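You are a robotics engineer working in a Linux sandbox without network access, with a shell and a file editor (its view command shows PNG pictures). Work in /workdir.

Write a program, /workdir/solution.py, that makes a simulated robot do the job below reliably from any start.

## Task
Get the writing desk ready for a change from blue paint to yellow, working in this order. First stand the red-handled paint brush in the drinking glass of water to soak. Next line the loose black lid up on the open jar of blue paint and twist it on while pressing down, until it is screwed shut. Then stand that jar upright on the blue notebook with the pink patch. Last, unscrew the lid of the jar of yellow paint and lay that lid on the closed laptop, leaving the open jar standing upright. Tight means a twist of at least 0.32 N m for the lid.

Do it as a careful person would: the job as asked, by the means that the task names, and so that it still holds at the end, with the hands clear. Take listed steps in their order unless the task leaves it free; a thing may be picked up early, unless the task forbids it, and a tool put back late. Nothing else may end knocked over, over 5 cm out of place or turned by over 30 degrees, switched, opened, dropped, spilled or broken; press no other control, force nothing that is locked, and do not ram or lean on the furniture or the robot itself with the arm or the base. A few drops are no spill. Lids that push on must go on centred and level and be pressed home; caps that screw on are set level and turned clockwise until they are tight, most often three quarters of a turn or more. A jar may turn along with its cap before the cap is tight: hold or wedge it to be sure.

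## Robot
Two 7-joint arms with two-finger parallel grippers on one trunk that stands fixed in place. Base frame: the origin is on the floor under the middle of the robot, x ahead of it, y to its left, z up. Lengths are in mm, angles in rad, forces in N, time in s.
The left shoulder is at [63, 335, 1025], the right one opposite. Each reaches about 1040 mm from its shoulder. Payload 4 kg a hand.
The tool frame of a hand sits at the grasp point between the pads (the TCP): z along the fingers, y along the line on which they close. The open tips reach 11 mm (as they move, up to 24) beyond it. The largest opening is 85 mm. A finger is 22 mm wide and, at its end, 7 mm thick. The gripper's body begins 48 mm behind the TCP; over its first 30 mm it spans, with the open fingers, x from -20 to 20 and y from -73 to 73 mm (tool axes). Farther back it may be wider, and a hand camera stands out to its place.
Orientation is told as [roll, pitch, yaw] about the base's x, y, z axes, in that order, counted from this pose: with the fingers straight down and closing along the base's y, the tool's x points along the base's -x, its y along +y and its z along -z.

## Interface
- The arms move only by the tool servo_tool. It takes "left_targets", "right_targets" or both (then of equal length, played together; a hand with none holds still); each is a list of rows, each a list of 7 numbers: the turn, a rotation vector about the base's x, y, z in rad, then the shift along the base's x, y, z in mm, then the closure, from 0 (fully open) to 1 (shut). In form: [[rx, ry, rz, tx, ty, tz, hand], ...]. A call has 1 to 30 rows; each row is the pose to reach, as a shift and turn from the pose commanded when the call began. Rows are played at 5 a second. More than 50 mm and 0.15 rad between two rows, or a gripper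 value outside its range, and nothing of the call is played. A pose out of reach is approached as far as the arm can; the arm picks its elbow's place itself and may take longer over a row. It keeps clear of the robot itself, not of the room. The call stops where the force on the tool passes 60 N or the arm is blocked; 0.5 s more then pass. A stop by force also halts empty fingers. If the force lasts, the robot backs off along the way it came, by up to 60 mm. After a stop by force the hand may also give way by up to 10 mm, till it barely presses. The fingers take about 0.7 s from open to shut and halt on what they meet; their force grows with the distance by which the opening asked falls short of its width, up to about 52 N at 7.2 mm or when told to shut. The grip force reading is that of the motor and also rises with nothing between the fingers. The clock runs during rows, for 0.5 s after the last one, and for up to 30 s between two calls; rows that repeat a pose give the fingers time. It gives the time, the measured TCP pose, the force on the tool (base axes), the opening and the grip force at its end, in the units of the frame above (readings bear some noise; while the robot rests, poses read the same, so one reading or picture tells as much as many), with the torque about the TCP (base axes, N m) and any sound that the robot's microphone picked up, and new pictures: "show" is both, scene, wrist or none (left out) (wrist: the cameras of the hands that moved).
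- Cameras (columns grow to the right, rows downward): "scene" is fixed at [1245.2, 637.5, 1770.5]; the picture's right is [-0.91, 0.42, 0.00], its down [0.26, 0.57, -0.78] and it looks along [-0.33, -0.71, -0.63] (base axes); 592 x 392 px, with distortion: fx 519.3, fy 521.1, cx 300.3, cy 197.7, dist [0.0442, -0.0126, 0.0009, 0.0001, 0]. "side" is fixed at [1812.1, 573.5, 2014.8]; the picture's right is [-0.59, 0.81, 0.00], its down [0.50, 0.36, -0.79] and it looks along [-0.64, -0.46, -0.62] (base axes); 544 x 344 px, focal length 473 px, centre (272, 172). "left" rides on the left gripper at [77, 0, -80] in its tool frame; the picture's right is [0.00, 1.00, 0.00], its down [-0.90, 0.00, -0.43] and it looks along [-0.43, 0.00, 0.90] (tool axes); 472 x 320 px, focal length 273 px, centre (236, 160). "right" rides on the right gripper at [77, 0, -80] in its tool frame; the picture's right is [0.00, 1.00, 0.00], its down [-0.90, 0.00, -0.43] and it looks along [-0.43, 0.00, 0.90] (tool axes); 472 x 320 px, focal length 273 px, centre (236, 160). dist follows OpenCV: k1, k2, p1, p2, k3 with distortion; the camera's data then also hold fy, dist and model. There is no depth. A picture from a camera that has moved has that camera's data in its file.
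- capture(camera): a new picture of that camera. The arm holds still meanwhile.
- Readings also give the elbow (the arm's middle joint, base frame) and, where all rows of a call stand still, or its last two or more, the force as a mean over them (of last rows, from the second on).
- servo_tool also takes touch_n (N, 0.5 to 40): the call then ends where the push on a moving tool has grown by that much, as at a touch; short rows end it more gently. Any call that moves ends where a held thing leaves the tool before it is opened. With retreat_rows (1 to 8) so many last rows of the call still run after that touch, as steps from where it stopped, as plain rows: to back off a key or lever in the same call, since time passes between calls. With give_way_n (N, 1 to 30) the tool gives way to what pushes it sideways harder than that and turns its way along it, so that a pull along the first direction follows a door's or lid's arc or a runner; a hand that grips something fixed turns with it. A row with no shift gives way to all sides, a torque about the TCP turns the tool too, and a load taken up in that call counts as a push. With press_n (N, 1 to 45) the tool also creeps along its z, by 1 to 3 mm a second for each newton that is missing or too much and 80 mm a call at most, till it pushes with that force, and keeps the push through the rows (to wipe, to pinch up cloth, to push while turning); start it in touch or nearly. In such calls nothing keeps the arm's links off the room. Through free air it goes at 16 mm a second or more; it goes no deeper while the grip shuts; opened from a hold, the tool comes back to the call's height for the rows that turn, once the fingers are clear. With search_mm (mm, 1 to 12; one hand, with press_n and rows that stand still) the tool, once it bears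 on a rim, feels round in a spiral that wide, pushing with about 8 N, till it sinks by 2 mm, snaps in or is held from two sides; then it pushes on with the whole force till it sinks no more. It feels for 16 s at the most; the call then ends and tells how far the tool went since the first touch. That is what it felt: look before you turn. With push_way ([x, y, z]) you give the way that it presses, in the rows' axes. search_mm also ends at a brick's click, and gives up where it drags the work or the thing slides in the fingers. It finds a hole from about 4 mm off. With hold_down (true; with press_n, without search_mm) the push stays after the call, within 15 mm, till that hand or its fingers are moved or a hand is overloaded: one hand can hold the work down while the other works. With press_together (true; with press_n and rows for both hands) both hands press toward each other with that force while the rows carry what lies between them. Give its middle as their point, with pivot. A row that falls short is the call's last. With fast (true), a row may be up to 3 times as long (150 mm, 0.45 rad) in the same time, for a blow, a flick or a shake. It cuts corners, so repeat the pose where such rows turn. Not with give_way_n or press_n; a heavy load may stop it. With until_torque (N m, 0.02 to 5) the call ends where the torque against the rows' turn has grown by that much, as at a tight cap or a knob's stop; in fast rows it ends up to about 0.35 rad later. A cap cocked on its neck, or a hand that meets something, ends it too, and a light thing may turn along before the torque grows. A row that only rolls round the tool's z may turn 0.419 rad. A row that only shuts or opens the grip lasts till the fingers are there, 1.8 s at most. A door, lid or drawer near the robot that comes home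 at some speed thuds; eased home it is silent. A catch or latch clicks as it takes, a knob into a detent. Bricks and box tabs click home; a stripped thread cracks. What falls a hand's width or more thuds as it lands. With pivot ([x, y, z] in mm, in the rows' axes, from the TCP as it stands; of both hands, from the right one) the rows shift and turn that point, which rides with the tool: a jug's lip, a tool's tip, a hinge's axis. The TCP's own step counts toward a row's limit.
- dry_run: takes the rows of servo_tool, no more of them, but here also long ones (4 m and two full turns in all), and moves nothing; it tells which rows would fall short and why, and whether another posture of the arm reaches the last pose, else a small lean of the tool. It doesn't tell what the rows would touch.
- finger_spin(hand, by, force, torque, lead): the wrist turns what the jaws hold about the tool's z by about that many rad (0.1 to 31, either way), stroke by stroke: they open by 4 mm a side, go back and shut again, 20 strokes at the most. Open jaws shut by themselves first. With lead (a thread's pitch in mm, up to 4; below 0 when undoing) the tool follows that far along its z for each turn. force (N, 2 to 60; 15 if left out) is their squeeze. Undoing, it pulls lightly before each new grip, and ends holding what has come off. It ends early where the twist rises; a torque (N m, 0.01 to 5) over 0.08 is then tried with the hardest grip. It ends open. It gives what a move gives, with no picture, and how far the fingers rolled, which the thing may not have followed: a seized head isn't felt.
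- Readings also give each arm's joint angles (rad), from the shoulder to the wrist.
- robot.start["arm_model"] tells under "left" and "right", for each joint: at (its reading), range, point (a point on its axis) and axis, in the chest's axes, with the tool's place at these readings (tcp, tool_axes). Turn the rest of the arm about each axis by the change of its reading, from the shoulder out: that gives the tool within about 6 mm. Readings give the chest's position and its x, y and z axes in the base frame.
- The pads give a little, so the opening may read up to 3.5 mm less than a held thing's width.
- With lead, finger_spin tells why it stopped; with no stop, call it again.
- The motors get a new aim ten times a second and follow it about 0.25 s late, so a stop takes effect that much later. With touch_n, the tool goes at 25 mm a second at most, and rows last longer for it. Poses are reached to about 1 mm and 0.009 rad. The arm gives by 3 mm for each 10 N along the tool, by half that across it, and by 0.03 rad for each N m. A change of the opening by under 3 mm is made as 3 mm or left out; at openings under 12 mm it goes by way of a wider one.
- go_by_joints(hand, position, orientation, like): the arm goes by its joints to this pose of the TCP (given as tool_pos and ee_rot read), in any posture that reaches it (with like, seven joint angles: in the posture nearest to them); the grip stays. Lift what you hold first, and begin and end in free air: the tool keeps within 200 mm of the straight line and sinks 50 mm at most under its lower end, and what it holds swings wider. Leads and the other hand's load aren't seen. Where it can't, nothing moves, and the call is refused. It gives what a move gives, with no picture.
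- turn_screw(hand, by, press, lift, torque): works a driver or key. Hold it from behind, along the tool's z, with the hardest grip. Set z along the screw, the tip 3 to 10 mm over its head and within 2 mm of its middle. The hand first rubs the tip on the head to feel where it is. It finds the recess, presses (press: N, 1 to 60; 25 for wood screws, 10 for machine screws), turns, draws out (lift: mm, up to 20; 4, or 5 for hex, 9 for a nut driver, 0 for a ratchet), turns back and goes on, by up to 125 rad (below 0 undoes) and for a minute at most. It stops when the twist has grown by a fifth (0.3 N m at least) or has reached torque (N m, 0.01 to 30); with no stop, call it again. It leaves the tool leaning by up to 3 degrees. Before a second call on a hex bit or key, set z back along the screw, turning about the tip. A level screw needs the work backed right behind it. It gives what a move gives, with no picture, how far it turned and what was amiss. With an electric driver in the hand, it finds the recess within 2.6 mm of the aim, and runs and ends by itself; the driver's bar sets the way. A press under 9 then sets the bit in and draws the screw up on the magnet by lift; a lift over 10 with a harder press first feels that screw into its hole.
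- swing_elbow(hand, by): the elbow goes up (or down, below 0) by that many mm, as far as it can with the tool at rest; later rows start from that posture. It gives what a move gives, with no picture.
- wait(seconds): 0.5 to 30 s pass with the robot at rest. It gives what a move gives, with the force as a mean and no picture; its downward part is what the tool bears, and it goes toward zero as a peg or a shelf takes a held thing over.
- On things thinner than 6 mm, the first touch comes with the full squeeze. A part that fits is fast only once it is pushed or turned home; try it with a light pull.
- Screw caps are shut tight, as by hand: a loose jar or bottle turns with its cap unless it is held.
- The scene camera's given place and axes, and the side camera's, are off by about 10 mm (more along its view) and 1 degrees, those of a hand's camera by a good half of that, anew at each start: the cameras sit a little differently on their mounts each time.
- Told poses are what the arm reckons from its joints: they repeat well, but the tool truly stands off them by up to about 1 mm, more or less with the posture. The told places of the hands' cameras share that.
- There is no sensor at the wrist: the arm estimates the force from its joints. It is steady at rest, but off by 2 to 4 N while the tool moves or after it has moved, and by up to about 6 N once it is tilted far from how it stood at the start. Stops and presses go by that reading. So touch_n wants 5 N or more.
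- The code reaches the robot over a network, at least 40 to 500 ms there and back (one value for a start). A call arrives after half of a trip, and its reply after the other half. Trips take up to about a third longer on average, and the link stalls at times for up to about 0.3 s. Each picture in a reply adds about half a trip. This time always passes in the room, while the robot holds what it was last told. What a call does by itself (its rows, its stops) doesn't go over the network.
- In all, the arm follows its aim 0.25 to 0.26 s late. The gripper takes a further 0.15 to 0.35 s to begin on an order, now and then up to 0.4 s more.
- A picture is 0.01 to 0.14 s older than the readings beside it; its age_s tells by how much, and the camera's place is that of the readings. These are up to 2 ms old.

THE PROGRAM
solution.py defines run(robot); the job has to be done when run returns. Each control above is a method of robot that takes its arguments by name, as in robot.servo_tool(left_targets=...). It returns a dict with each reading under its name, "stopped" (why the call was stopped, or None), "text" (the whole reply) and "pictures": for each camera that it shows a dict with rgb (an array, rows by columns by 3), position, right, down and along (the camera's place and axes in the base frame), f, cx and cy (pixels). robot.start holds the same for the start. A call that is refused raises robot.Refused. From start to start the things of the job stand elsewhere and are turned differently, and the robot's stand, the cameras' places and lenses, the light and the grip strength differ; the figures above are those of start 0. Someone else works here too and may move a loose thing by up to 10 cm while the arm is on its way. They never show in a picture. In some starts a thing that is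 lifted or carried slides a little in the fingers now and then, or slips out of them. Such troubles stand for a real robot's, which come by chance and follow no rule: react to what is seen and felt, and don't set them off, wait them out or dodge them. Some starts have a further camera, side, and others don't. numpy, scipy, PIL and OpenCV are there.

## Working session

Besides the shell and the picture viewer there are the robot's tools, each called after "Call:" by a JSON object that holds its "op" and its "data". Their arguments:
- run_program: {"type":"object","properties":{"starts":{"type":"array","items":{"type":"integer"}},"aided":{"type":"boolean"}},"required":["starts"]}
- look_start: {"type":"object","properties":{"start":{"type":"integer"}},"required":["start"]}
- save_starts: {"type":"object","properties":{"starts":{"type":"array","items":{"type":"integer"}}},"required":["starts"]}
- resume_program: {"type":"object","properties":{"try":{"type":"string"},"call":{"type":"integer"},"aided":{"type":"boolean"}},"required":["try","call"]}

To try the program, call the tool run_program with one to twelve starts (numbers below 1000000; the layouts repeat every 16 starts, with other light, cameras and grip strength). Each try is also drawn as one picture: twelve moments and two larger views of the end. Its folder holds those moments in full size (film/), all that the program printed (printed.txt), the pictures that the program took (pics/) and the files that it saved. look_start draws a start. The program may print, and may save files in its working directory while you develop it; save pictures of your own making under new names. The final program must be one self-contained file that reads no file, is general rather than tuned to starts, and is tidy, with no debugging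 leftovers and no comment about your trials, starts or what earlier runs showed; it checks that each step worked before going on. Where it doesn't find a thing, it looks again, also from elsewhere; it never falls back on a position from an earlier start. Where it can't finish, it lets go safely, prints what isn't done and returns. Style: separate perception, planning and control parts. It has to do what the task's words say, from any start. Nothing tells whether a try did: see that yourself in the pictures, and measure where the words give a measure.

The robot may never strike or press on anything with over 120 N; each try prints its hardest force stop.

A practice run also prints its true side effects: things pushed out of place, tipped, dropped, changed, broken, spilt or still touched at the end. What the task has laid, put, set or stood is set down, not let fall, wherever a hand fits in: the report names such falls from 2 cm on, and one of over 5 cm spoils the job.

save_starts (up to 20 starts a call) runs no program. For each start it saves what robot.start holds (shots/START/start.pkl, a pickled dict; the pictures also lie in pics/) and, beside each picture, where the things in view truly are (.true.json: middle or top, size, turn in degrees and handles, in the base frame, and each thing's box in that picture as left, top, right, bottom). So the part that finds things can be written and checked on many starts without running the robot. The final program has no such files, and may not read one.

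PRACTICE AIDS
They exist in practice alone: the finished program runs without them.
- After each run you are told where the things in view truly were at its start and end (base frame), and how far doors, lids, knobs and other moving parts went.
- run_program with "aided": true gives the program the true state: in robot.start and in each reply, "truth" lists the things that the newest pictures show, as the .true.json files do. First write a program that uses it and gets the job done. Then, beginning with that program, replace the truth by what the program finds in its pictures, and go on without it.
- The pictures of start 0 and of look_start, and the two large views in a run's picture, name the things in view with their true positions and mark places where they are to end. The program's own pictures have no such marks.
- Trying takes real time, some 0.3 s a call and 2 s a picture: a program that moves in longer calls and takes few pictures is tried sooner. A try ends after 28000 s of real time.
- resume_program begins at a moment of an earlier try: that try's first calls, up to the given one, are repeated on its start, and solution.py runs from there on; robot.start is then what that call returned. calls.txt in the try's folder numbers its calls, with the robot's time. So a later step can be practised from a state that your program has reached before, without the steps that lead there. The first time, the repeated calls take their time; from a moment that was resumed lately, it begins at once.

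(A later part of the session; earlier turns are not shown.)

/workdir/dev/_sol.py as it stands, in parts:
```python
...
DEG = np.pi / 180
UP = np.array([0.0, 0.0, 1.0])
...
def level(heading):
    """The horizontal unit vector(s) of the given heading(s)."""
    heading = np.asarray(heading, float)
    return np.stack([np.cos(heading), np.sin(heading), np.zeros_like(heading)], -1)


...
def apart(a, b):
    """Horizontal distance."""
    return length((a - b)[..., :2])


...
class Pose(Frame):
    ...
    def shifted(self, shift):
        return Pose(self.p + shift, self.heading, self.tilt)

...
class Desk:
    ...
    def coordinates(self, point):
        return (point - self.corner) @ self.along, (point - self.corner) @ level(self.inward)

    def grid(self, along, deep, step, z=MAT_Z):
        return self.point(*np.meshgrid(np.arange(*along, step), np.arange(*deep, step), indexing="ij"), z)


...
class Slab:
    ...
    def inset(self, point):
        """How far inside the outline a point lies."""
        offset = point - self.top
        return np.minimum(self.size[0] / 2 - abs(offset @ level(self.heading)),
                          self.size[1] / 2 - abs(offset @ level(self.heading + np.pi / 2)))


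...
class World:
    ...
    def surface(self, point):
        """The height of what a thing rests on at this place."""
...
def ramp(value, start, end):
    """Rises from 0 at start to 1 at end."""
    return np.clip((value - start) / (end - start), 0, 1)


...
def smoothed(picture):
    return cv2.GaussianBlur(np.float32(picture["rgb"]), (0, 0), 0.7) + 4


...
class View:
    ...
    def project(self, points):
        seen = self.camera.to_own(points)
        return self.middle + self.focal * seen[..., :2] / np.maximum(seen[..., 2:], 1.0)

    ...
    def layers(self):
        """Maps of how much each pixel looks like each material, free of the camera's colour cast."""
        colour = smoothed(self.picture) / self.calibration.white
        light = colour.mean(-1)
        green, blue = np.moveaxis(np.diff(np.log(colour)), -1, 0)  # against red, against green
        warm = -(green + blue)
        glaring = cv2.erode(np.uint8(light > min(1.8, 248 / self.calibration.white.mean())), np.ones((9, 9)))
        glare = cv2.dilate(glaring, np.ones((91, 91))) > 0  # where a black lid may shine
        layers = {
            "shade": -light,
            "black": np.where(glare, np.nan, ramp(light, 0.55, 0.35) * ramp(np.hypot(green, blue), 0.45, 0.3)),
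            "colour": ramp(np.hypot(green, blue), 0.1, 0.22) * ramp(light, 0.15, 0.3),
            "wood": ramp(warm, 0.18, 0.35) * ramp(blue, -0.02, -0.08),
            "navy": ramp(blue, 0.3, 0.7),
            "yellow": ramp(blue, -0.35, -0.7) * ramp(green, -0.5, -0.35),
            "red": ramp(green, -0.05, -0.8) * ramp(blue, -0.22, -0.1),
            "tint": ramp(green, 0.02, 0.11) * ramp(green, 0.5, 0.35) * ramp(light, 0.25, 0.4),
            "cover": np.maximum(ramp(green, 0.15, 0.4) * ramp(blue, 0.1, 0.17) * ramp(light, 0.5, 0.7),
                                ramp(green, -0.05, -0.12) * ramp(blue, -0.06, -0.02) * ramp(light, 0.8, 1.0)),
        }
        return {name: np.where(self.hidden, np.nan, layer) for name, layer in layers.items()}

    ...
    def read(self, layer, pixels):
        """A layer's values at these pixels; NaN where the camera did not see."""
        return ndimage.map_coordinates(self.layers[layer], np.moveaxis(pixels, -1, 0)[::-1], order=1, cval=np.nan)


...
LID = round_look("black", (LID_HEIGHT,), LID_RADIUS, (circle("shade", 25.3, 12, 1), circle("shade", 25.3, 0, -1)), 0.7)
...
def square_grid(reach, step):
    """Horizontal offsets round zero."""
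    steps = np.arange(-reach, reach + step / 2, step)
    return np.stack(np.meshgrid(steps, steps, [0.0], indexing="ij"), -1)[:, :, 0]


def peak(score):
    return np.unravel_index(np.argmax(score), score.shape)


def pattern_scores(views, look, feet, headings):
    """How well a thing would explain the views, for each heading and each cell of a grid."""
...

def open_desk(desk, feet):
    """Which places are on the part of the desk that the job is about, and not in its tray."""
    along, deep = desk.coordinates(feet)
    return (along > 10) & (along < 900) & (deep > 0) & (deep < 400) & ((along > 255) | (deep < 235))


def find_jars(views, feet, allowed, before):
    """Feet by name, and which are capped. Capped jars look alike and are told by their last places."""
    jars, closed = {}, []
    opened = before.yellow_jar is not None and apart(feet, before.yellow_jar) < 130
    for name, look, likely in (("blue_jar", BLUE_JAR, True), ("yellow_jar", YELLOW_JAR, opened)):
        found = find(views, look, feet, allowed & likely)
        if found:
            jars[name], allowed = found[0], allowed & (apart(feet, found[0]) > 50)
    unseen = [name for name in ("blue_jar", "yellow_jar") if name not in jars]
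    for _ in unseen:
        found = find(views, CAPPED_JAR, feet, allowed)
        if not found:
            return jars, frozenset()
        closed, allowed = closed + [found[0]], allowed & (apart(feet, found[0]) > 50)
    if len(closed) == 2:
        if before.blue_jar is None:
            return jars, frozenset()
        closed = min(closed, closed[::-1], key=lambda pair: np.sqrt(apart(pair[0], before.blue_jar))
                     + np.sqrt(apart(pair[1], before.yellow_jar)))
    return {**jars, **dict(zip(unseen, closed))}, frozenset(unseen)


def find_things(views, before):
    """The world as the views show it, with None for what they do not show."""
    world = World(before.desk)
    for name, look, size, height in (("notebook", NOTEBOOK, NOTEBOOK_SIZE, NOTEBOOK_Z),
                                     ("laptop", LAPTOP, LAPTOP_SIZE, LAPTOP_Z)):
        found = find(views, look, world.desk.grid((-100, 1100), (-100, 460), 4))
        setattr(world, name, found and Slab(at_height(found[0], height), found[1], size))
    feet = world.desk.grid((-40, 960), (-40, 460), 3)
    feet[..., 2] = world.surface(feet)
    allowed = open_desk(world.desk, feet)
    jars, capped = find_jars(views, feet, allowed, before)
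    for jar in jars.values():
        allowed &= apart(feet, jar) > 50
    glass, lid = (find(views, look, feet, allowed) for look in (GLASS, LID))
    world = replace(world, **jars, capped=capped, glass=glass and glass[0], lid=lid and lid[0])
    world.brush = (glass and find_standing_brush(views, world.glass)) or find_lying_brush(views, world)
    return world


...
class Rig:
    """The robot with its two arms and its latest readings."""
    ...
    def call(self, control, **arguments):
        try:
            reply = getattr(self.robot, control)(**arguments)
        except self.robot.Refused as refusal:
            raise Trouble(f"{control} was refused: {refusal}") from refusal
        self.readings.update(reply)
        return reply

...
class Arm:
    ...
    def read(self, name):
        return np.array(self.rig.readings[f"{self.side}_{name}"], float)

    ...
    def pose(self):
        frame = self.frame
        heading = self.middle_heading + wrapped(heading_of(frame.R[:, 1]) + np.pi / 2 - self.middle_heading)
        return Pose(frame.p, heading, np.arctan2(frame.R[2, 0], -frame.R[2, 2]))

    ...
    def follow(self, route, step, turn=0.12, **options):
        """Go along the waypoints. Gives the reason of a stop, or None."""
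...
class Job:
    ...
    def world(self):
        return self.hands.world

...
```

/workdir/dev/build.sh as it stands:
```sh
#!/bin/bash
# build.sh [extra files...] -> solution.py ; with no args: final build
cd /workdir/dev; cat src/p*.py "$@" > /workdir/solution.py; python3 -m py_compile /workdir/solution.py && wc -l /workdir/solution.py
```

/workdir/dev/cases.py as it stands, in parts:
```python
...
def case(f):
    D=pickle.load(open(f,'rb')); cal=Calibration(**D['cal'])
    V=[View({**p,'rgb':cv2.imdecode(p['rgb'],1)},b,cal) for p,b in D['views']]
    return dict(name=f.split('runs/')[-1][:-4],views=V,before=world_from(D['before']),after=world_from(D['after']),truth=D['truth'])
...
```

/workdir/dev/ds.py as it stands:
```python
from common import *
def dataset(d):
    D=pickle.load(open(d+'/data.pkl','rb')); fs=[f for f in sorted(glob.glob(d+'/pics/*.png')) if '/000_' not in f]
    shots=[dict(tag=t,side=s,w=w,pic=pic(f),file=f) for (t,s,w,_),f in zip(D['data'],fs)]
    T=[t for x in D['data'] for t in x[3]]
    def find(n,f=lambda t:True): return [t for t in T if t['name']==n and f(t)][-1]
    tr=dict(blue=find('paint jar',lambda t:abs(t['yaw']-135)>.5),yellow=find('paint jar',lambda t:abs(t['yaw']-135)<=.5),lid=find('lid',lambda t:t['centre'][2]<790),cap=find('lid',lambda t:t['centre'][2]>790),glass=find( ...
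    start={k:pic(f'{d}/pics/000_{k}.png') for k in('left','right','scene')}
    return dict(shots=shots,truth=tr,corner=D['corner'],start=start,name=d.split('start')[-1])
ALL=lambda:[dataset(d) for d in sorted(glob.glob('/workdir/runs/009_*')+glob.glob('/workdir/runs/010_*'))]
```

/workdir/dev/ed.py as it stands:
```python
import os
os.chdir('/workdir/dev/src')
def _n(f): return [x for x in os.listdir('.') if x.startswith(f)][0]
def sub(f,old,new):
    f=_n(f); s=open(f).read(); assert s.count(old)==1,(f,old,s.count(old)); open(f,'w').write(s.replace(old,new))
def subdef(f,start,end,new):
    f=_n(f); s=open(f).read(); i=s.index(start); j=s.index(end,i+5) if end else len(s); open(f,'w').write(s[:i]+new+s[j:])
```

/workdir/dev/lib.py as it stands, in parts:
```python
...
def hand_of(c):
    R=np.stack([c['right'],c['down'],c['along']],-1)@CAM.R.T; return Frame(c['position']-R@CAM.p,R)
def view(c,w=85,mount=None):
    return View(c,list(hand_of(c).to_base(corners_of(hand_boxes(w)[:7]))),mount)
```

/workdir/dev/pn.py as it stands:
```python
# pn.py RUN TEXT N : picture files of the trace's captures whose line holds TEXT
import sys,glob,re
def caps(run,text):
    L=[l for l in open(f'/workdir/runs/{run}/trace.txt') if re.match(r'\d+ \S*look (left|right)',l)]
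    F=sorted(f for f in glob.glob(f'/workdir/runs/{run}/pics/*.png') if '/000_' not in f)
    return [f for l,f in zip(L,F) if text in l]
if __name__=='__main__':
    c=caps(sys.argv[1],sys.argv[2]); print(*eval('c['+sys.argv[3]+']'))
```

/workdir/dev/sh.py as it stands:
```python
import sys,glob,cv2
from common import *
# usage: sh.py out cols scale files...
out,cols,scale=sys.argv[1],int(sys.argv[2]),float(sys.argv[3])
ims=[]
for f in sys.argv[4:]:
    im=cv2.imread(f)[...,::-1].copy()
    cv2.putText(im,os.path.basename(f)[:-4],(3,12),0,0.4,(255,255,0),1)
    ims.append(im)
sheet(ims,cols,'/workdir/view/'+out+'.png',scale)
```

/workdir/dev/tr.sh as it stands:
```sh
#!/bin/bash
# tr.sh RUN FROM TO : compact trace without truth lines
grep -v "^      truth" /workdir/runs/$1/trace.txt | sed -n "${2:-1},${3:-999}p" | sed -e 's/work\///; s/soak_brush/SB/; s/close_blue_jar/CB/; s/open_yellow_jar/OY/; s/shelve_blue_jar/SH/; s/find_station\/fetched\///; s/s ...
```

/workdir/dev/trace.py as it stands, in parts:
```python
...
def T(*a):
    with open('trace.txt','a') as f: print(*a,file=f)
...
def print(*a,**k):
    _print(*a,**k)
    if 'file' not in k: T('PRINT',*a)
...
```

View /workdir/view/a.png

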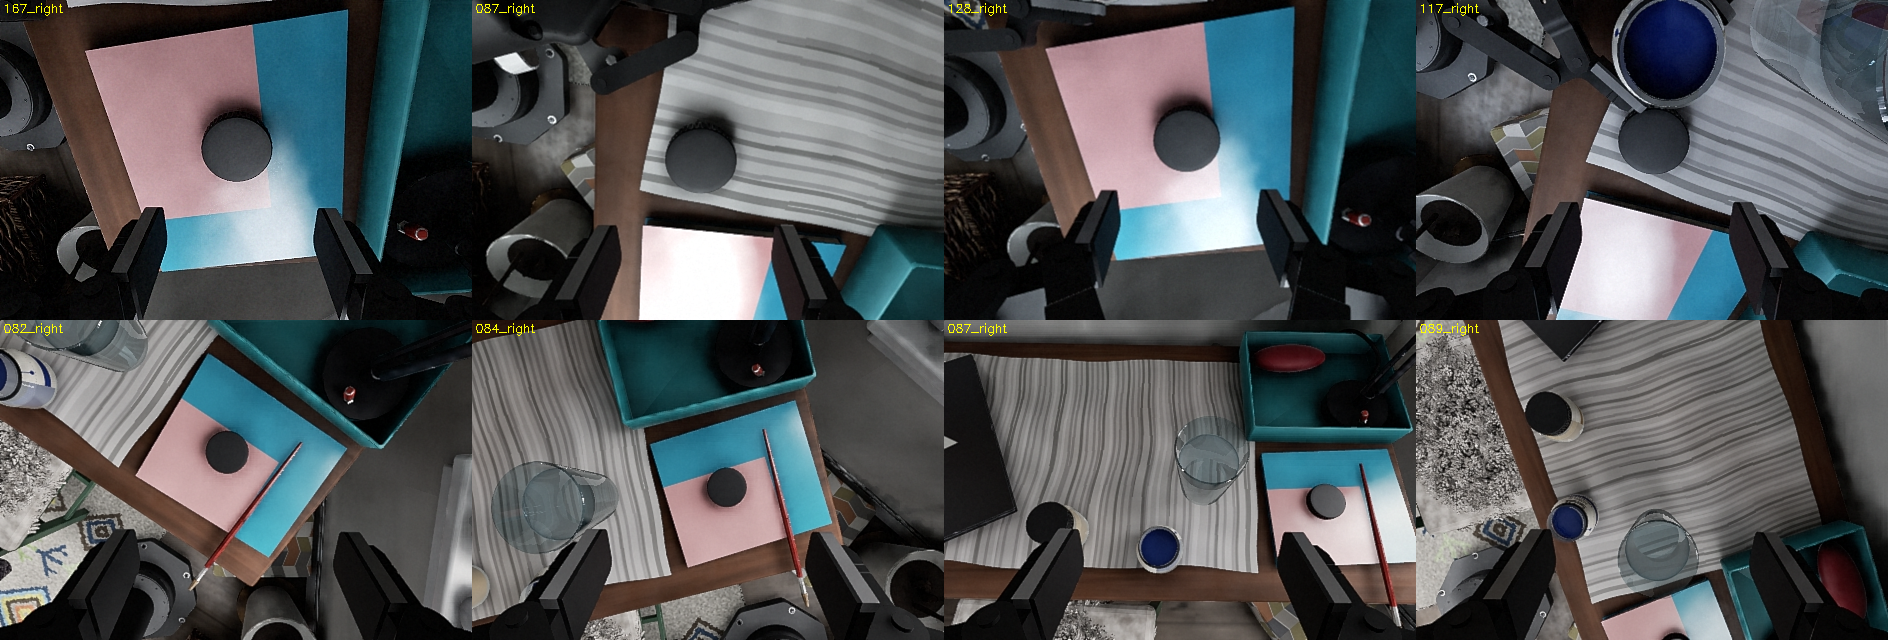

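```bash
cd /workdir/dev; cat > t10.py <<'E'
from cases import *
import glob
from pn import caps
rows=[]
def stat(v,top):
    V=smoothed(v.picture)/v.calibration.white; Vm=V.max(-1)
    g=lambda r:ndimage.map_coordinates(np.where(v.hidden,np.nan,Vm),v.project(top+r*level(np.arange(24)*15*DEG)).T[::-1],order=1,cval=np.nan)
    a,b=g(12),g(40)
    if np.isfinite(a).all() and np.isfinite(b).mean()>.6: return np.median(a),np.nanmedian(b)
for r in sorted(glob.glob('/workdir/runs/019*')):
    o=[]
    for f in sorted(glob.glob(r+'/survey*.pkl'))[:5]:
        c=case(f)
        for p in {tuple(t['centre']) for t in c['truth'] if t['name']=='lid' and abs(t['centre'][2]-785)>2}:
            for v in c['views']:
                s=stat(v,np.array(p)+7*UP)
                if s: o.append(s)
    cal=c['views'][0].calibration; o=np.array(o); i=np.argsort(o[:,0]/o[:,1])[-3:]
    cl=[]
    for f in caps(r.split('/')[-1],'close_blue_jar/take/look')[:1]:
        v=view(pic(f),66,cal); P=hand_of(v.picture); cl=stat(v,P.p-98*UP)
    print(r[-8:],cal.white.round(),'lid',np.percentile(o[:,0],[5,50,90,100]).round(2),'ring',np.percentile(o[:,1],[5,50,95]).round(2),'worst',o[i].round(2).tolist(),'close',np.round(cl,2))
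E
cat lib.py | tail -12; python3 t10.py
```

```text
import glob,sys,types
src=''.join(open(f).read() for f in sorted(glob.glob('/workdir/dev/src/p*.py')))
open('/workdir/dev/_sol.py','w').write(src)
from _sol import *
from ds import *
np.set_printoptions(precision=1,suppress=True,linewidth=170)
CAM=Frame([76.9,0,-78.9],np.array([[0,1,0],[-0.9026,0,-0.4305],[-0.4305,0,0.9026]]).T)
def hand_of(c):
    R=np.stack([c['right'],c['down'],c['along']],-1)@CAM.R.T; return Frame(c['position']-R@CAM.p,R)
def view(c,w=85,mount=None):
    return View(c,list(hand_of(c).to_base(corners_of(hand_boxes(w)[:7]))),mount)
9_start0 [144. 146. 144.] lid [0.2 0.2 0.3 0.9] ring [0.8 1.  1.4] worst [[0.33000001311302185, 0.8299999833106995], [0.3799999952316284, 0.9300000071525574], [0.8700000047683716, 1.4299999475479126]] close [0.4 0.7]
9_start1 [106. 106. 107.] lid [0.2 0.3 0.7 0.8] ring [0.9 1.2 1.6] worst [[0.699999988079071, 1.2699999809265137], [0.7200000286102295, 1.2599999904632568], [0.800000011920929, 1.3899999856948853]] close [0.7 1.7]
_start10 [115. 112. 108.] lid [0.1 0.2 0.3 0.3] ring [0.8 1.  1.3] worst [[0.27000001072883606, 0.9100000262260437], [0.28999999165534973, 0.9900000095367432], [0.3199999928474426, 1.0499999523162842]] close [0.3 1. ]
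_start11 [119. 122. 129.] lid [0.2 0.2 0.4 0.4] ring [0.8 1.1 1.3] worst [[0.4099999964237213, 0.8299999833106995], [0.3799999952316284, 0.75], [0.4000000059604645, 0.7799999713897705]] close [0.5 0.8]
9_start3 [132. 134. 134.] lid [0.1 0.2 0.3 0.3] ring [0.8 1.1 1.3] worst [[0.3400000035762787, 1.1200000047683716], [0.3400000035762787, 1.100000023841858], [0.3199999928474426, 1.0499999523162842]] close [0.5 1. ]
9_start4 [141. 139. 137.] lid [0.2 0.2 0.7 1. ] ring [0.9 1.1 1.4] worst [[0.7400000095367432, 1.2899999618530273], [0.9800000190734863, 1.5099999904632568], [0.9200000166893005, 1.3700000047683716]] close []
9_start7 [120. 117. 114.] lid [0.2 0.2 0.4 0.8] ring [0.8 1.  1.5] worst [[0.4399999976158142, 1.0399999618530273], [0.7300000190734863, 1.3799999952316284], [0.7699999809265137, 1.4299999475479126]] close [0.2 1.2]
9_start9 [109. 113. 116.] lid [0.2 0.3 0.8 0.9] ring [0.9 1.3 1.6] worst [[0.8199999928474426, 1.5099999904632568], [0.949999988079071, 1.7200000286102295], [0.8199999928474426, 1.4600000381469727]] close [0.6 1.9]
```

```bash
cd /workdir/dev; python3 - <<'E'
from ed import *
subdef('p2','        glaring = ','            "colour"','''        bright = colour.max(-1)
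        dimness = bright / np.maximum(cv2.morphologyEx(bright, cv2.MORPH_CLOSE, np.ones((91, 91))), 0.85)
        layers = {
            "shade": -light,
            "black": ramp(dimness, 0.62, 0.47) * ramp(np.hypot(green, blue), 0.45, 0.3),  # even where it shines
''')
E
cat > t11.py <<'E'
from cases import *
import glob,_sol
from pn import caps
def marg(c,looks):
    W=c.get('after') or find_things(c['views'],c['before']); V=c['views']
    feet=W.desk.grid((-40,960),(-40,460),3); feet[...,2]=W.surface(feet); ok=open_desk(W.desk,feet)&(W.laptop.inset(feet)<-15)
    T={(t['name'],tuple(t['centre'])):t for t in c['truth'] if 'centre' in t}.values(); C=lambda n,g=lambda p:True:[np.array(t['centre'],float) for t in T if t['name']==n and g(t['centre'])]
    caps=C('lid',lambda p:p[2]>810); jars=C('paint jar'); tr={'CAPPED_JAR':caps,'LID':C('lid',lambda p:p[2]<782)}; o=[]
    for n in looks:
        S=pattern_scores(V,getattr(_sol,n),feet,[0.])[0]*ok; far=np.ones(S.shape,bool)
        for p in tr[n]+jars: far&=apart(feet,p)>50
        F=S*far; o.append((min([S[apart(feet,p)<6].max() for p in tr[n]],default=1),F.max(),'%d,%d'%W.desk.coordinates(feet[peak(F)])))
    return o
if __name__=='__main__':
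  for r in sorted(glob.glob('/workdir/runs/'+sys.argv[1]+'*')):
    R=[marg(case(f),['LID','CAPPED_JAR']) for f in sorted(glob.glob(r+'/survey*.pkl'))[:4]+sorted(glob.glob(r+'/survey*.pkl'))[-1:]]
    c=case(r+'/survey01.pkl'); cal=c['views'][0].calibration; cl=[]
    for f in caps(r.split('/')[-1],'close_blue_jar/take/look')[:1]+caps(r.split('/')[-1],'find_station/carry/take/look')[:1]:
        v=view(pic(f),66,cal); P=hand_of(v.picture); foot=P.p-113*UP
        if P.R[2,2]<-.999: feet=foot+square_grid(55,2.); cl.append(round(float((pattern_scores([v],LID,feet,[0.])[0]*(apart(feet,foot)<8)).max()),2))
    print(r[-7:],*[f'| {min(x[k][0] for x in R):.2f} x{max(x[k][1:] for x in R)[0]:.2f}@{max(x[k][1:] for x in R)[1]}' for k in(0,1)],cl)
E
python3 t11.py 019
```

```text
_start0 | 0.89 x0.50@263,362 | 0.70 x0.73@877,398 [0.85]
_start1 | 0.92 x0.46@14,212 | 0.90 x0.58@883,398 [1.0, 0.96]
start10 | 0.91 x0.44@14,212 | 0.87 x0.62@884,398 [0.93]
start11 | 0.85 x0.55@265,367 | 0.72 x0.67@890,398 [0.82]
_start3 | 0.93 x0.43@11,214 | 0.73 x0.60@173,2 [0.97]
_start4 | 0.80 x0.50@262,365 | 0.91 x0.63@887,398 [0.9]
_start7 | 0.93 x0.46@14,212 | 0.77 x0.65@884,398 [0.97]
_start9 | 0.92 x0.49@266,371 | 0.86 x0.66@883,398 [1.0, 0.94]
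```

```bash
cd /workdir/dev; python3 - <<'E'
from ed import *
subdef('p2','def open_desk(','def find_jars','''def open_desk(desk, feet, rim=0.0):
    """Which places are on the part of the desk that the job is about, so far from its edges and its tray."""
    along, deep = desk.coordinates(feet)
    return (along > 10 + rim) & (along < 820) & (deep > rim) & (deep < 400 - rim) & ((along > 255 + rim) | (deep < 235 - rim))


''')
sub('p2','''    allowed = open_desk(world.desk, feet)
    jars,''','''    allowed = open_desk(world.desk, feet, 18)
    if world.laptop:
        allowed &= world.laptop.inset(feet) < -15
    jars,''')
E
sed -i 's/ok=open_desk(W.desk,feet)&/ok=open_desk(W.desk,feet,18)\&/' t11.py; python3 t11.py 019; python3 t11.py 017;  python3 t11.py 016
```

```text
_start0 | 0.89 x0.28@413,155 | 0.70 x0.44@253,92 [0.85]
_start1 | 0.92 x0.43@335,92 | 0.90 x0.57@142,140 [1.0, 0.96]
start10 | 0.91 x0.35@542,305 | 0.87 x0.51@695,134 [0.93]
start11 | 0.85 x0.38@275,371 | 0.72 x0.41@257,92 [0.82]
_start3 | 0.93 x0.29@452,281 | 0.73 x0.52@176,20 [0.97]
_start4 | 0.80 x0.34@343,199 | 0.91 x0.57@143,137 [0.9]
_start7 | 0.93 x0.33@28,211 | 0.77 x0.43@253,92 [0.97]
_start9 | 0.92 x0.32@275,370 | 0.86 x0.57@143,137 [1.0, 0.94]
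_start0 | 0.90 x0.28@422,158 | 0.89 x0.48@254,76 []
start15 | 0.96 x0.37@275,370 | 0.67 x0.45@260,71 [0.97]
_start7 | 0.93 x0.32@347,190 | 0.94 x0.40@257,71 []
_start0 | 0.91 x0.32@274,335 | 0.88 x0.46@278,284 []
start15 | 0.95 x0.41@275,377 | 0.58 x0.50@284,320 [0.97]
_start7 | 0.91 x0.36@28,214 | 0.66 x0.37@167,20 [0.97]
```

```bash
cd /workdir/dev; for s in 7 11; do echo == $s; grep -v "^      truth" ../runs/019_start$s/trace.txt | grep -n "60 N\|passed\|force on the tool [^c]" | cut -c1-300; done; W=190 ./tr.sh 019_start10 | grep -B9 -A3 -m1 PRINT | grep -v open_to
```

```text
== 7
197:179 421.5 work/open_yellow_jar/lay_lid/carry/touch_down/creep R 4 {'touch_n': 6.0} [894.8 -364.0 800.8] h10.2 t24.2 w50.8 F [-0 -0 3] Tz [0.06] oTz [-0.42] q [-0.2 1.3 -0.7 0.5 0.6 1.0 0.1] stopped in row 3 (right hand): the force on the tool passed its limit at 60 N (the reading
== 11
385:344 857.5 work/open_yellow_jar/lay_lid/carry/touch_down/creep R 16 {'touch_n': 6.0} [909.8 -130.3 801.7] h14.5 t29.8 w50.2 F [-3 1 1] Tz [-0.23] oTz [0.02] q [0.1 1.4 -0.6 0.4 0.7 0.9 -0.1] stopped in row 16 (right hand): the force on the tool passed its limit at 60 N (the readin
59 129.3 SB/take_brush/move R 4  [505.9 -570.6 837.8] h-45.8 t-0.4 w8.4 F [1 -2 0] Tz [-0.23] oTz [0.33] 
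60 135.6 SB/stand_brush/travel/move R 20  [931.6 -375.5 1087.5] h-5.0 t75.1 w8.4 F [1 -3 -1] Tz [0.19] oTz [0.16] 
61 SB/stand_brush/watch_glass/look left
   > glass_change 0.002 0.0s
   > find_held_brush [-150.6 0.0 21.6][1.00 0.00 0.00] expected [-175.0 0.0 21.5] 0.7s
62 137.8 SB/stand_brush/move R 3  [925.1 -375.7 1063.7] h-5.1 t75.1 w8.4 F [1 -3 1] Tz [0.27] oTz [0.16] 
63 144.1 SB/stand_brush R 28 {'touch_n': 7} [925.7 -375.5 940.8] h-5.1 t75.2 w7.6 F [1 -3 -0] Tz [0.13] oTz [0.18] @ 28: TOUCH
64 147.7 SB/stand_brush/move R 11  [924.0 -376.7 1064.2] h-5.0 t75.1 w7.6 F [-0 -3 -2] Tz [0.18] oTz [0.18] 
PRINT While trying to stand the brush in the glass: the brush does not go into the glass.
65 153.6 let_go/travel/move R 20  [506.0 -569.3 827.6] h-45.5 t0.1 w7.6 F [-0 -1 -0] Tz [-0.03] oTz [0.23] 
66 158.5 let_go/touch_down/creep R 26 {'touch_n': 6.0} [506.1 -569.0 801.9] h-45.4 t0.1 w7.6 F [0 -0 1] Tz [-0.11] oTz [0.23] @ 21: TOUCH
67 160.4 let_go/touch_down/creep R 9 {'touch_n': 6.0} [506.5 -569.0 799.6] h-45.5 t0.4 w7.6 F [-0 -1 3] Tz [-0.12] oTz [0.26] @ 6: TOUCH
```

```bash
cd /workdir/dev; for s in 7 11 0 3 10; do echo == $s; Q=1 W=215 ./tr.sh 019_start$s | grep "lay_lid/carry" | tail -7 | grep -v "open_to\|release\|take" | sed 's/OY.lay_lid.carry.//; s/oTz [^q]*//'; done; python3 sh.py a 3 1.3 $(python3 pn.py 019_start10 watch_glass 0:2) $(python3 pn.py 019_start0 watch_glass 0:1)
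```

```text
== 7
176 415.5 move R 30  [893.5 -363.0 819.4] h10.2 t24.2 w50.8 F [0 -0 2] Tz [-0.09] q [-0.2 1.3 -0.7 0.5 0.6 1.0 0.1] 
177 416.4 move R 1  [894.0 -363.6 819.9] h10.2 t24.2 w50.8 F [0 -0 1] Tz [0.04] q [-0.2 1.3 -0.7 0.5 0.6 1.0 0.1] 
178 420.3 touch_down/creep R 16 {'touch_n': 6.0} [894.6 -364.0 800.1] h10.1 t24.3 w50.8 F [0 1 6] Tz [0.00] q [-0.2 1.3 -0.7 0.5 0.6 1.0 0.1] 
179 421.5 touch_down/creep R 4 {'touch_n': 6.0} [894.8 -364.0 800.8] h10.2 t24.2 w50.8 F [-0 -0 3] Tz [0.06] q [-0.2 1.3 -0.7 0.5 0.6 1.0 0.1] @ 3: the force on the tool passed its limit
== 11
342 851.2 move R 30  [889.1 -127.9 821.8] h10.0 t30.0 w50.2 F [-0 1 -0] Tz [-0.22] q [0.1 1.3 -0.6 0.6 0.7 0.9 -0.3] 
343 853.0 move R 4  [909.4 -129.2 820.5] h14.5 t30.1 w50.2 F [-1 1 -0] Tz [-0.32] q [0.1 1.4 -0.6 0.4 0.7 0.9 -0.1] 
344 857.5 touch_down/creep R 16 {'touch_n': 6.0} [909.8 -130.3 801.7] h14.5 t29.8 w50.2 F [-3 1 1] Tz [-0.23] q [0.1 1.4 -0.6 0.4 0.7 0.9 -0.1] @ 16: the force on the tool passed its limi
== 0
221 577.5 move R 30  [708.5 -243.0 875.5] h-15.0 t48.1 w50.7 F [1 -1 1] Tz [0.16] q [0.9 0.9 0.9 1.9 0.8 -0.1 -1.6] 
222 584.1 move R 30  [916.4 -312.2 852.3] h-15.1 t47.8 w50.7 F [-2 -1 1] Tz [0.31] q [0.1 1.1 0.0 1.0 0.8 0.3 -1.1] 
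223 588.4 move R 17  [1014.8 -315.0 818.4] h0.1 t48.3 w50.7 F [-1 -0 -1] Tz [0.19] q [-0.0 1.5 -0.5 0.3 0.7 0.6 -0.2] 
224 592.5 touch_down/creep R 16 {'touch_n': 6.0} [1015.8 -314.7 801.1] h0.1 t48.4 w50.7 F [-1 -1 1] Tz [0.17] q [-0.0 1.5 -0.5 0.3 0.6 0.5 -0.2] @ 16: TOUCH
== 3
308 689.1 move R 30  [735.2 -325.7 816.8] h-20.0 t35.8 w50.9 F [-1 1 0] Tz [0.03] q [0.3 0.8 0.3 1.6 0.5 0.2 -1.0] 
309 695.7 move R 30  [880.6 -201.7 816.6] h-30.3 t36.1 w50.9 F [0 1 1] Tz [0.09] q [0.4 1.2 0.2 0.6 0.4 0.9 -1.1] 
310 701.8 move R 27  [933.5 -91.0 818.8] h15.1 t35.9 w50.9 F [0 1 -0] Tz [0.07] q [0.2 1.4 -0.2 0.3 0.2 0.8 -0.1] 
311 705.9 touch_down/creep R 16 {'touch_n': 6.0} [934.5 -91.0 802.7] h15.1 t35.9 w50.9 F [-1 2 2] Tz [-0.21] q [0.2 1.4 -0.2 0.3 0.2 0.8 -0.1] @ 16: TOUCH
== 10
241 563.6 move R 30  [838.8 -271.8 872.2] h15.0 t60.0 w50.4 F [-1 -2 -1] Tz [0.14] q [-0.2 0.9 -0.2 1.6 0.4 -0.4 -0.1] 
242 570.4 move R 30  [962.4 -149.1 817.1] h15.0 t60.0 w50.4 F [-1 -3 0] Tz [0.26] q [0.1 1.3 -0.1 0.9 0.3 -0.1 -0.1] 
243 572.8 move R 9  [1031.6 -139.6 816.0] h14.9 t59.9 w50.4 F [-1 -1 -1] Tz [0.00] q [0.1 1.5 -0.4 0.3 0.3 0.3 0.1] 
244 576.7 touch_down/creep R 16 {'touch_n': 6.0} [1032.7 -139.0 800.6] h14.9 t59.9 w50.4 F [-0 -2 2] Tz [0.27] q [0.1 1.6 -0.4 0.3 0.3 0.3 0.1] @ 16: TOUCH
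```

View /workdir/view/a.png

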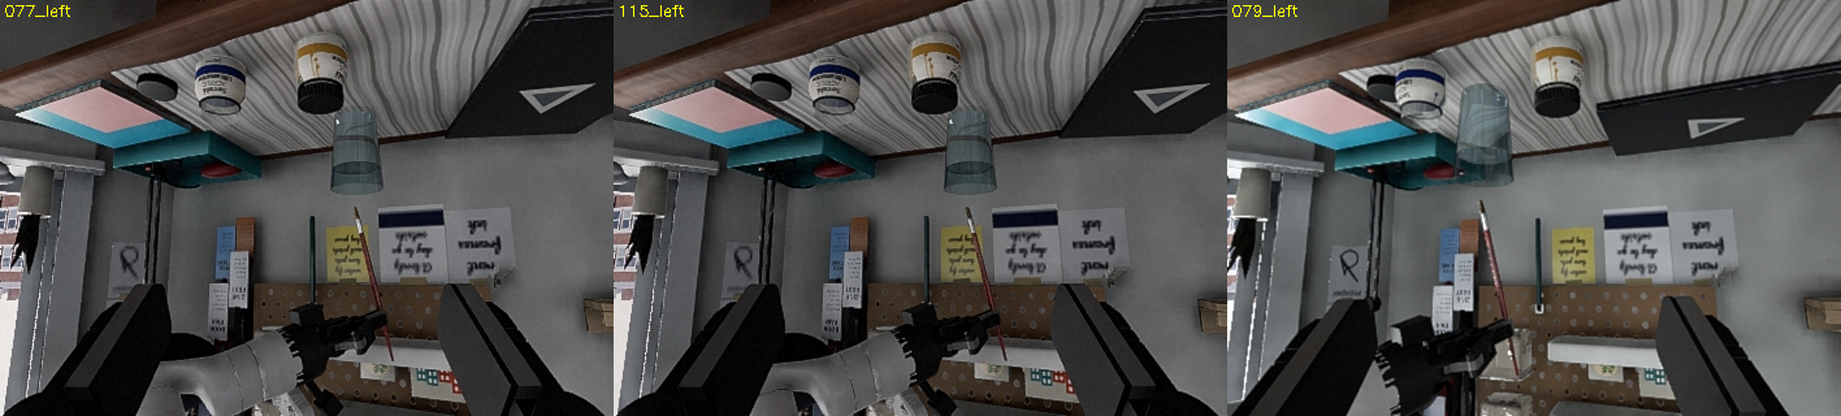

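```bash
cd /workdir/dev; cat > x3.py <<'E'

def run(robot):
    rig=Rig(robot); L,R=rig.left,rig.right
    R.closure=1.0
    z0=R.pose.p[2]
    R.follow([R.pose.shifted(-12*UP)],3.0)
    for k in range(12):
        r=rig.call('servo_tool',right_targets=[[0,0,0,0,0,-1.0,1.0]]*2)
        print(k,round(z0-13-k,1),R.pose.p.round(1),round(R.pose.tilt/DEG,1),R.read('ft_force'),R.read('ft_torque'),r['stopped'])
        if r['stopped']: break
E
./build.sh x3.py; sed -n 176,179p ../runs/019_start7/calls.txt
```

```text
1662 /workdir/solution.py
176 415.5 s servo_tool
177 416.4 s servo_tool
178 420.3 s servo_tool
179 421.5 s servo_tool
```

Call:
{"op": "resume_program", "data": {"try": "019_start7", "call": 177}}

```text
start 7: the program ran to its end; ended at 431 s after 13 calls; force stops 0; side effects: laptop lid is still touched; open jar/cap is still touched; picture: runs/020_start7/film.png
truly, at the start (base frame, mm): paint brush middle [469.0, -532.0, 776.0], turned -135.0 degrees; water glass top [717.0, -436.0, 770.0], turned -21.0 degrees; paint jar middle [653.0, -311.0, 795.0], turned -152.0 degrees; notebook middle [541.0, -541.0, 766.0], turned 138.0 degrees; paint jar middle [785.0, -234.0, 795.0], turned 135.0 degrees; laptop middle [996.0, -317.0, 766.0], turned 53.0 degrees; desk lamp arm middle [621.0, -737.0, 1034.0], turned to -0.3 degrees (shut -10.0, open 80.0); desk lamp head middle [683.0, -682.0, 1223.0], turned to 0.0 degrees (shut -50.0, open 10.0); desk lamp switch middle [598.0, -670.0, 795.0], turned to -0.0 degrees (shut 0.0, open 50.0); potted snake plant middle [375.0, -847.0, 895.0], turned 135.0 degrees; charm drawing middle [568.0, -878.0, 1009.0], turned 171.0 degrees; charm drawing middle [567.0, -878.0, 1145.0], turned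 171.0 degrees; desk lamp middle [617.0, -695.0, 789.0], turned 135.0 degrees; lid middle [615.0, -389.0, 769.0], turned 135.0 degrees; lid middle [786.0, -234.0, 826.0], turned 135.0 degrees; drinking glass middle [717.0, -435.0, 823.0], turned -21.0 degrees
truly, at the end (base frame, mm): paint brush middle [739.0, -456.0, 878.0], turned -126.0 degrees; water glass top [717.0, -436.0, 770.0], turned -21.0 degrees; paint jar middle [555.0, -529.0, 806.0], turned -108.0 degrees; notebook middle [541.0, -541.0, 766.0], turned 138.0 degrees; paint jar middle [789.0, -235.0, 795.0], turned 135.0 degrees; laptop middle [996.0, -317.0, 766.0], turned 53.0 degrees; lid middle [899.0, -363.0, 786.0], turned 77.0 degrees; woven desk mat middle [934.0, -276.0, 761.0], its own corners [[1313.0, -157.0, 761.0], [1058.0, 103.0, 761.0], [558.0, -386.0, 761.0], [812.0, -645.0, 761.0]], 100% lying open; laptop lid middle [998.0, -319.0, 775.0], turned to -0.0 degrees (shut 0.0, open 105.0); drinking glass middle [717.0, -435.0, 823.0], turned -21.0 degrees; greeting note middle [1089.0, -466.0, 960.0], turned -135.0 degrees; writing desk drawer middle [988.0, -136.0, 669.0], slid to 0.0 (shut 0.0, open 270.0); reminder note middle [997.0, -558.0, 977.0], turned -135.0 degrees; brush pen middle [926.0, -578.0, 995.0], turned -135.0 degrees; shopping list middle [1161.0, -369.0, 973.0], turned -135.0 degrees; glasses case middle [755.0, -691.0, 784.0], turned 139.0 degrees
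truly, parts that move: desk lamp arm turns from -10 (shut) to 80 (open) degrees: -0.3 at the start, -0.3 to -0.3 on the way, -0.3 at the end; desk lamp head turns from -50 (shut) to 10 (open) degrees: 0 at the start, 0 to 0.1 on the way, 0.1 at the end; desk lamp switch turns from 0 (shut) to 50 (open) degrees: -0 at the start, -0 to -0 on the way, -0 at the end; binder clip jaw turns from 0 (shut) to 30 (open) degrees: -0 at the start, -0 to -0 on the way, -0 at the end; binder clip jaw turns from 0 (shut) to 30 (open) degrees: -0 at the start, -0 to -0 on the way, -0 at the end; binder clip jaw turns from 0 (shut) to 30 (open) degrees: -0 at the start, -0 to -0 on the way, -0 at the end; laptop lid turns from 0 (shut) to 105 (open) degrees: -0 at the start, -0 to -0 on the way, -0 at the end; writing desk drawer slides from 0 (shut) to 270 (open) mm: 0 at the start, 0 to 0 on the way, 0 at the end
0 807.0 [ 894.3 -363.9  807.4] 24.2 [0.  0.2 2.5] [-0.08  0.12  0.01] None
1 806.0 [ 894.2 -364.1  806.3] 24.2 [0.3 0.3 2.2] [-0.09  0.11 -0.01] None
2 805.0 [ 894.3 -364.1  805.3] 24.2 [0.6 0.2 2. ] [0.04 0.06 0.03] None
3 804.0 [ 894.3 -364.1  804.4] 24.2 [0.4 0.8 1.6] [ 0.07 -0.01 -0.02] None
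4 803.0 [ 894.2 -364.1  803.5] 24.2 [0.2 0.  1.6] [ 0.14 -0.03  0.02] None
5 802.0 [ 894.2 -364.   802. ] 24.2 [0.3 0.1 1.6] [ 0.18 -0.08  0.  ] None
6 801.0 [ 894.4 -364.2  801.2] 24.2 [ 0.6 -0.1  1.9] [ 0.2  -0.13 -0.07] None
7 800.0 [ 894.4 -364.2  800.8] 24.3 [ 1.  -0.2  2.5] [ 0.14 -0.17  0.06] None
8 799.0 [ 894.4 -364.2  800.5] 24.3 [ 0.8 -0.2  3.6] [ 0.13 -0.16  0.07] None
9 798.0 [ 894.5 -364.2  800.4] 24.3 [ 0.2 -0.1  4.8] [ 0.12 -0.16  0.07] None
10 797.0 [ 894.5 -364.2  800.3] 24.3 [-0.5  0.   6.1] [ 0.13 -0.13  0.08] None
11 796.0 [ 894.5 -364.2  800.3] 24.3 [-0.5 -0.1  6. ] [ 0.14 -0.13  0.07] None
```

```bash
cd /workdir/dev; for s in 7 11 0; do echo == $s; Q=1 W=215 ./tr.sh 019_start$s | grep "OY/unscrew" | grep -B1 "creep" | grep -v "^--" | sed 's/OY.unscrew.//; s/oTz [^q]*//'; done; for s in 0 3 7 10 11; do echo == $s;  W=215 ./tr.sh 019_start$s | grep "seat_lid\|screw_on/twist" | grep -v "seat_lid/move" | sed 's/CB.//; s/{.*until_torque/{/; s/{.touch.*}//' | cut -c1-150; done
```

```text
== 7
151 349.8 grasp/open_to R 2  [786.4 -230.9 844.8] h-65.1 t24.0 w50.4 g50 F [-1 1 0] Tz [-0.06] q [0.3 1.2 -0.2 0.5 0.6 1.4 -1.6] 
152 352.1 creep R 12 {'touch_n': 8} [786.6 -231.1 849.9] h-65.1 t24.4 w50.4 F [0 -2 -3] Tz [-0.17] q [0.3 1.2 -0.2 0.5 0.6 1.4 -1.6] @ 8: TOUCH
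172 398.5 twist R 17 {'until_torque': 2.0} [784.2 -234.8 847.8] h10.2 t24.2 w50.8 F [0 -1 2] Tz [0.01] q [-0.2 1.0 -0.6 1.2 0.7 0.7 -0.4] 
173 401.6 creep R 12 {'touch_n': 8} [785.0 -235.0 865.7] h10.1 t24.2 w50.8 F [0 -2 2] Tz [0.00] q [-0.2 1.0 -0.7 1.1 0.7 0.8 -0.4] 
== 11
311 764.8 grasp/open_to R 2  [782.6 -233.9 845.1] h-65.2 t30.2 w50.5 g59 F [2 4 1] Tz [-0.23] q [0.3 1.2 -0.2 0.6 0.7 1.4 -1.7] 
312 767.7 creep R 12 {'touch_n': 8} [783.1 -234.6 849.5] h-65.2 t30.1 w50.5 F [-1 2 -3] Tz [-0.02] q [0.3 1.2 -0.2 0.6 0.7 1.4 -1.6] @ 9: TOUCH
332 817.7 twist R 15 {'until_torque': 2.0} [779.9 -236.8 847.6] h-0.0 t29.9 w50.5 F [-2 -0 0] Tz [-0.22] q [-0.1 0.9 -0.5 1.3 0.9 0.6 -0.8] 
333 820.6 creep R 12 {'touch_n': 8} [781.0 -237.4 855.8] h-0.2 t30.0 w50.5 F [-3 2 -2] Tz [-0.27] q [-0.1 0.9 -0.5 1.3 0.9 0.6 -0.8] @ 9: TOUCH
338 833.0 twist R 15 {'until_torque': 2.0} [779.9 -237.1 848.6] h-0.2 t30.0 w50.2 F [-2 -1 -1] Tz [-0.10] q [-0.1 0.9 -0.5 1.3 0.9 0.6 -0.8] 
339 836.4 creep R 12 {'touch_n': 8} [780.6 -236.8 866.6] h-0.3 t30.0 w50.2 F [-2 0 -1] Tz [-0.12] q [-0.1 0.9 -0.5 1.3 0.8 0.6 -0.8] 
== 0
181 440.5 grasp/open_to R 2  [785.3 -234.7 843.6] h-20.1 t6.0 w50.1 g50 F [1 1 0] Tz [0.01] q [0.0 1.2 -0.6 0.5 0.6 1.4 -0.6] 
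182 442.9 creep R 12 {'touch_n': 8} [785.8 -234.6 850.3] h-20.1 t6.2 w50.1 F [2 -0 -1] Tz [-0.11] q [0.1 1.2 -0.5 0.5 0.6 1.4 -0.6] @ 9: TOUCH
207 497.7 twist R 14 {'until_torque': 2.0} [785.6 -235.6 847.0] h39.7 t6.0 w50.4 F [1 -1 1] Tz [0.00] q [-0.0 1.3 -0.7 0.4 0.6 1.4 0.4] 
208 500.8 creep R 12 {'touch_n': 8} [785.4 -234.8 864.2] h39.7 t6.0 w50.4 F [0 -1 -1] Tz [-0.06] q [-0.0 1.2 -0.7 0.4 0.6 1.5 0.4] 
== 0
100 257.0 seat_lid/touch_down/creep R 16  [654.4 -338.1 851.9] h25.1 t0.1 w50.4 F [0 -1 -0] Tz [0.04] oTz [0.05] @ 9: TOUCH
101 258.5 seat_lid/touch_down/creep R 11  [654.7 -337.6 851.8] h25.1 t0.0 w50.4 F [1 -1 2] Tz [-0.03] oTz [-0.07] @ 4: TOUCH
102 265.5 seat_lid R 2 {'press_n': 10, 'search_mm': 6} [652.7 -336.3 844.4] h25.0 t-0.2 w50.4 F [-0 -2 1] Tz [0.00] oTz [-0.05] @ 2: it sank and bears
103 269.9 screw_on/twist R 19 {': 0.45} [654.9 -335.5 842.9] h-59.8 t-0.0 w50.4 F [-4 1 10] Tz [0.03] oTz [-0.17] 
108 284.1 screw_on/twist R 19 {': 0.45} [654.4 -336.9 842.4] h-59.7 t-0.1 w50.7 F [-3 3 6] Tz [0.09] oTz [-0.20] 
113 298.4 screw_on/twist R 19 {': 0.45} [653.4 -337.2 841.2] h-59.4 t-0.1 w50.1 F [-4 3 9] Tz [0.31] oTz [-0.48] 
118 308.4 screw_on/twist R 19 {': 0.45} [653.4 -337.5 842.4] h20.2 t0.0 w50.4 F [0 0 -2] Tz [-0.35] oTz [0.09] @ 3: TORQUE
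123 318.6 screw_on/twist R 24 {': 0.7} [654.2 -337.3 843.4] h16.2 t-0.2 w50.7 F [-1 -2 0] Tz [-0.07] oTz [0.00] @ 8: TORQUE
== 3
205 419.1 seat_lid/touch_down/creep R 17  [676.0 -248.8 844.7] h50.1 t0.1 w49.9 F [-0 0 1] Tz [0.04] oTz [0.22] @ 17: TOUCH
206 425.2 screw_on/twist R 27 {': 0.45} [675.1 -249.8 843.0] h-70.0 t0.1 w49.9 F [-0 -1 10] Tz [-0.01] oTz [0.04] 
211 441.2 screw_on/twist R 27 {': 0.45} [675.2 -248.3 841.4] h-69.9 t-0.2 w50.9 F [1 -1 9] Tz [-0.06] oTz [-0.31] 
216 452.4 screw_on/twist R 27 {': 0.45} [675.1 -249.9 842.8] h32.2 t-0.4 w50.4 F [-0 -0 1] Tz [-0.20] oTz [0.22] @ 5: TORQUE
221 462.9 screw_on/twist R 24 {': 0.7} [675.8 -249.3 843.4] h38.2 t0.1 w50.4 F [1 -0 -0] Tz [0.10] oTz [0.13] @ 10: TORQUE
== 7
75 171.6 seat_lid/touch_down/creep R 17  [655.0 -309.7 852.0] h50.1 t-0.2 w50.0 F [2 -0 1] Tz [-0.12] oTz [-0.63] @ 11: TOUCH
76 173.2 seat_lid/touch_down/creep R 11  [654.5 -309.8 852.1] h50.1 t-0.2 w50.0 F [1 -0 1] Tz [-0.17] oTz [-0.70] @ 5: TOUCH
77 177.9 seat_lid R 2 {'press_n': 10, 'search_mm': 6} [653.0 -310.4 844.4] h49.9 t0.1 w50.0 F [0 -1 2] Tz [-0.04] oTz [-0.29] @ 2: it sank and bears a
78 184.0 screw_on/twist R 27 {': 0.45} [654.0 -309.8 842.8] h-69.8 t0.5 w50.0 F [-5 -6 9] Tz [0.00] oTz [-0.48] 
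83 202.5 screw_on/twist R 27 {': 0.45} [655.7 -313.0 841.6] h-70.0 t0.2 w50.4 F [-7 -4 9] Tz [-0.10] oTz [-0.60] 
88 215.7 screw_on/twist R 27 {': 0.45} [654.6 -310.2 843.2] h28.7 t-0.3 w50.8 F [-0 1 3] Tz [-0.21] oTz [-0.22] @ 6: TORQUE
93 226.5 screw_on/twist R 24 {': 0.7} [654.2 -310.4 843.4] h39.2 t-0.1 w50.4 F [-1 1 -0] Tz [-0.17] oTz [-0.54] @ 10: TORQUE
== 10
128 289.5 seat_lid/touch_down/creep R 17  [690.7 -316.2 845.6] h49.9 t-0.2 w50.8 F [0 -3 2] Tz [-0.01] oTz [0.40] @ 15: TOUCH
129 295.6 screw_on/twist R 27 {': 0.45} [691.5 -316.8 843.0] h-69.9 t-0.1 w50.8 F [-2 -2 9] Tz [0.04] oTz [0.25] 
134 311.2 screw_on/twist R 27 {': 0.45} [690.8 -316.9 841.4] h-69.6 t-0.0 w50.4 F [-2 -1 8] Tz [-0.08] oTz [0.16] 
139 323.5 screw_on/twist R 27 {': 0.45} [691.4 -317.0 843.2] h4.1 t0.1 w50.8 F [0 -2 1] Tz [-0.13] oTz [0.16] @ 11: TORQUE
144 334.6 screw_on/twist R 24 {': 0.7} [690.4 -316.9 842.1] h39.8 t0.0 w50.8 F [-1 -2 -1] Tz [0.02] oTz [0.16] @ 10: TORQUE
== 11
230 556.6 seat_lid/touch_down/creep R 17  [649.3 -337.3 851.8] h20.2 t-0.1 w50.5 F [-2 0 3] Tz [-0.06] oTz [-0.32] @ 9: TOUCH
231 558.3 seat_lid/touch_down/creep R 10  [649.3 -337.1 851.7] h20.2 t-0.1 w50.5 F [-1 0 3] Tz [-0.08] oTz [-0.22] @ 4: TOUCH
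232 564.8 seat_lid R 2 {'press_n': 10, 'search_mm': 6} [648.6 -333.6 844.4] h20.2 t-0.2 w50.5 F [-2 0 1] Tz [-0.17] oTz [-0.16] @ 2: it sank and bears
233 570.0 screw_on/twist R 17 {': 0.45} [651.0 -334.5 843.3] h-54.7 t-0.3 w50.5 F [-8 4 10] Tz [0.07] oTz [-0.06] 
238 584.2 screw_on/twist R 17 {': 0.45} [649.7 -334.5 843.2] h-54.8 t-0.3 w50.5 F [-6 5 9] Tz [-0.12] oTz [-0.15] 
243 598.9 screw_on/twist R 17 {': 0.45} [649.2 -334.5 842.1] h-54.7 t-0.2 w50.2 F [-6 4 9] Tz [-0.08] oTz [-0.42] 
248 611.7 screw_on/twist R 17 {': 0.45} [648.7 -334.8 843.0] h-16.2 t0.1 w50.2 F [-4 1 -0] Tz [-0.20] oTz [-0.17] @ 9: TORQUE
253 623.9 screw_on/twist R 24 {': 0.7} [648.0 -336.1 844.0] h9.0 t0.0 w50.9 F [-2 1 0] Tz [0.03] oTz [-0.52] @ 10: TORQUE
```

```bash
cd /workdir/dev; cat > errs.py <<'E'
import sys,re,glob,numpy as np
for f in sorted(glob.glob(f'/workdir/runs/{sys.argv[1]}*/trace.txt')):
    L=open(f).read().split('\n'); T={}; o=[]; seen=[]
    for i,l in enumerate(L):
        m=re.match(r'\s+truth (.*) (\[.*\])',l)
        if m: seen.append((m[1],np.array(eval(m[2]))))
        m=re.match(r'\s+> find_again (\w+) \[(.*)\]',l)
        if m:
            p=np.array(m[2].split(),float); n={'lid':'lid','glass':'drinking glass'}.get(m[1],'paint jar')
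            c=[q for k,q in seen if k==n and np.hypot(*(q-p)[:2])<7]
            if c: o.append(f'{m[1][0]}{(p-c[-1])[0]:+.0f}{(p-c[-1])[1]:+.0f}')
    print(f.split('/')[-2],*o[:16])
E
python3 errs.py 019
```

```text
019_start0 b+1-2 b+1-1 b+1-1 l-0-0 b+0-2 y+1-0 y+1-1 l+0-1
019_start1 l+2+1 g+4+1 b+0+1 b+1+0 b+2-0 b+1+0 b+1+0 b+1+0 b+2-1 b+2+0 b+1-0 b+2-0 b+1+0 b+2+0 b+2+0 b+2+1
019_start10 b+2-0 b+1-0 b+1+1 l-0+1 b+1-0 y+1-0 y+0-0 l+1+0
019_start11 b-0-1 b+0-2 b+0-2 b+0-2 b+0-2 b-0-2 b+0-2 b-0-2 b-0-2 b-1-2 b+0-1 l+1-0 b-0-1 y+0-2 y+0-2
019_start3 b-0-0 b+0-0 b+0-0 b+0+1 b-0-0 b-0+0 b-1-0 b+0+0 b+0-0 b+0+0 l+0-0 b+0-1 y+1-0 y+1-0 l-0-0
019_start4 l-0-0 g-1-1 b-1-2
019_start7 b+1+0 b+1+1 l+1+0 b+0-0 y+2-0 y+2-0
019_start9 l+1+1 b+0-0 b+1-1 b+1+1 b-0+0 b+1+1 b+1+0 b+2+1 b+1+1 b+1-0 b+2+2 b+1+0 b+2+1 b+1+0 b+2+1 b+0+1
```

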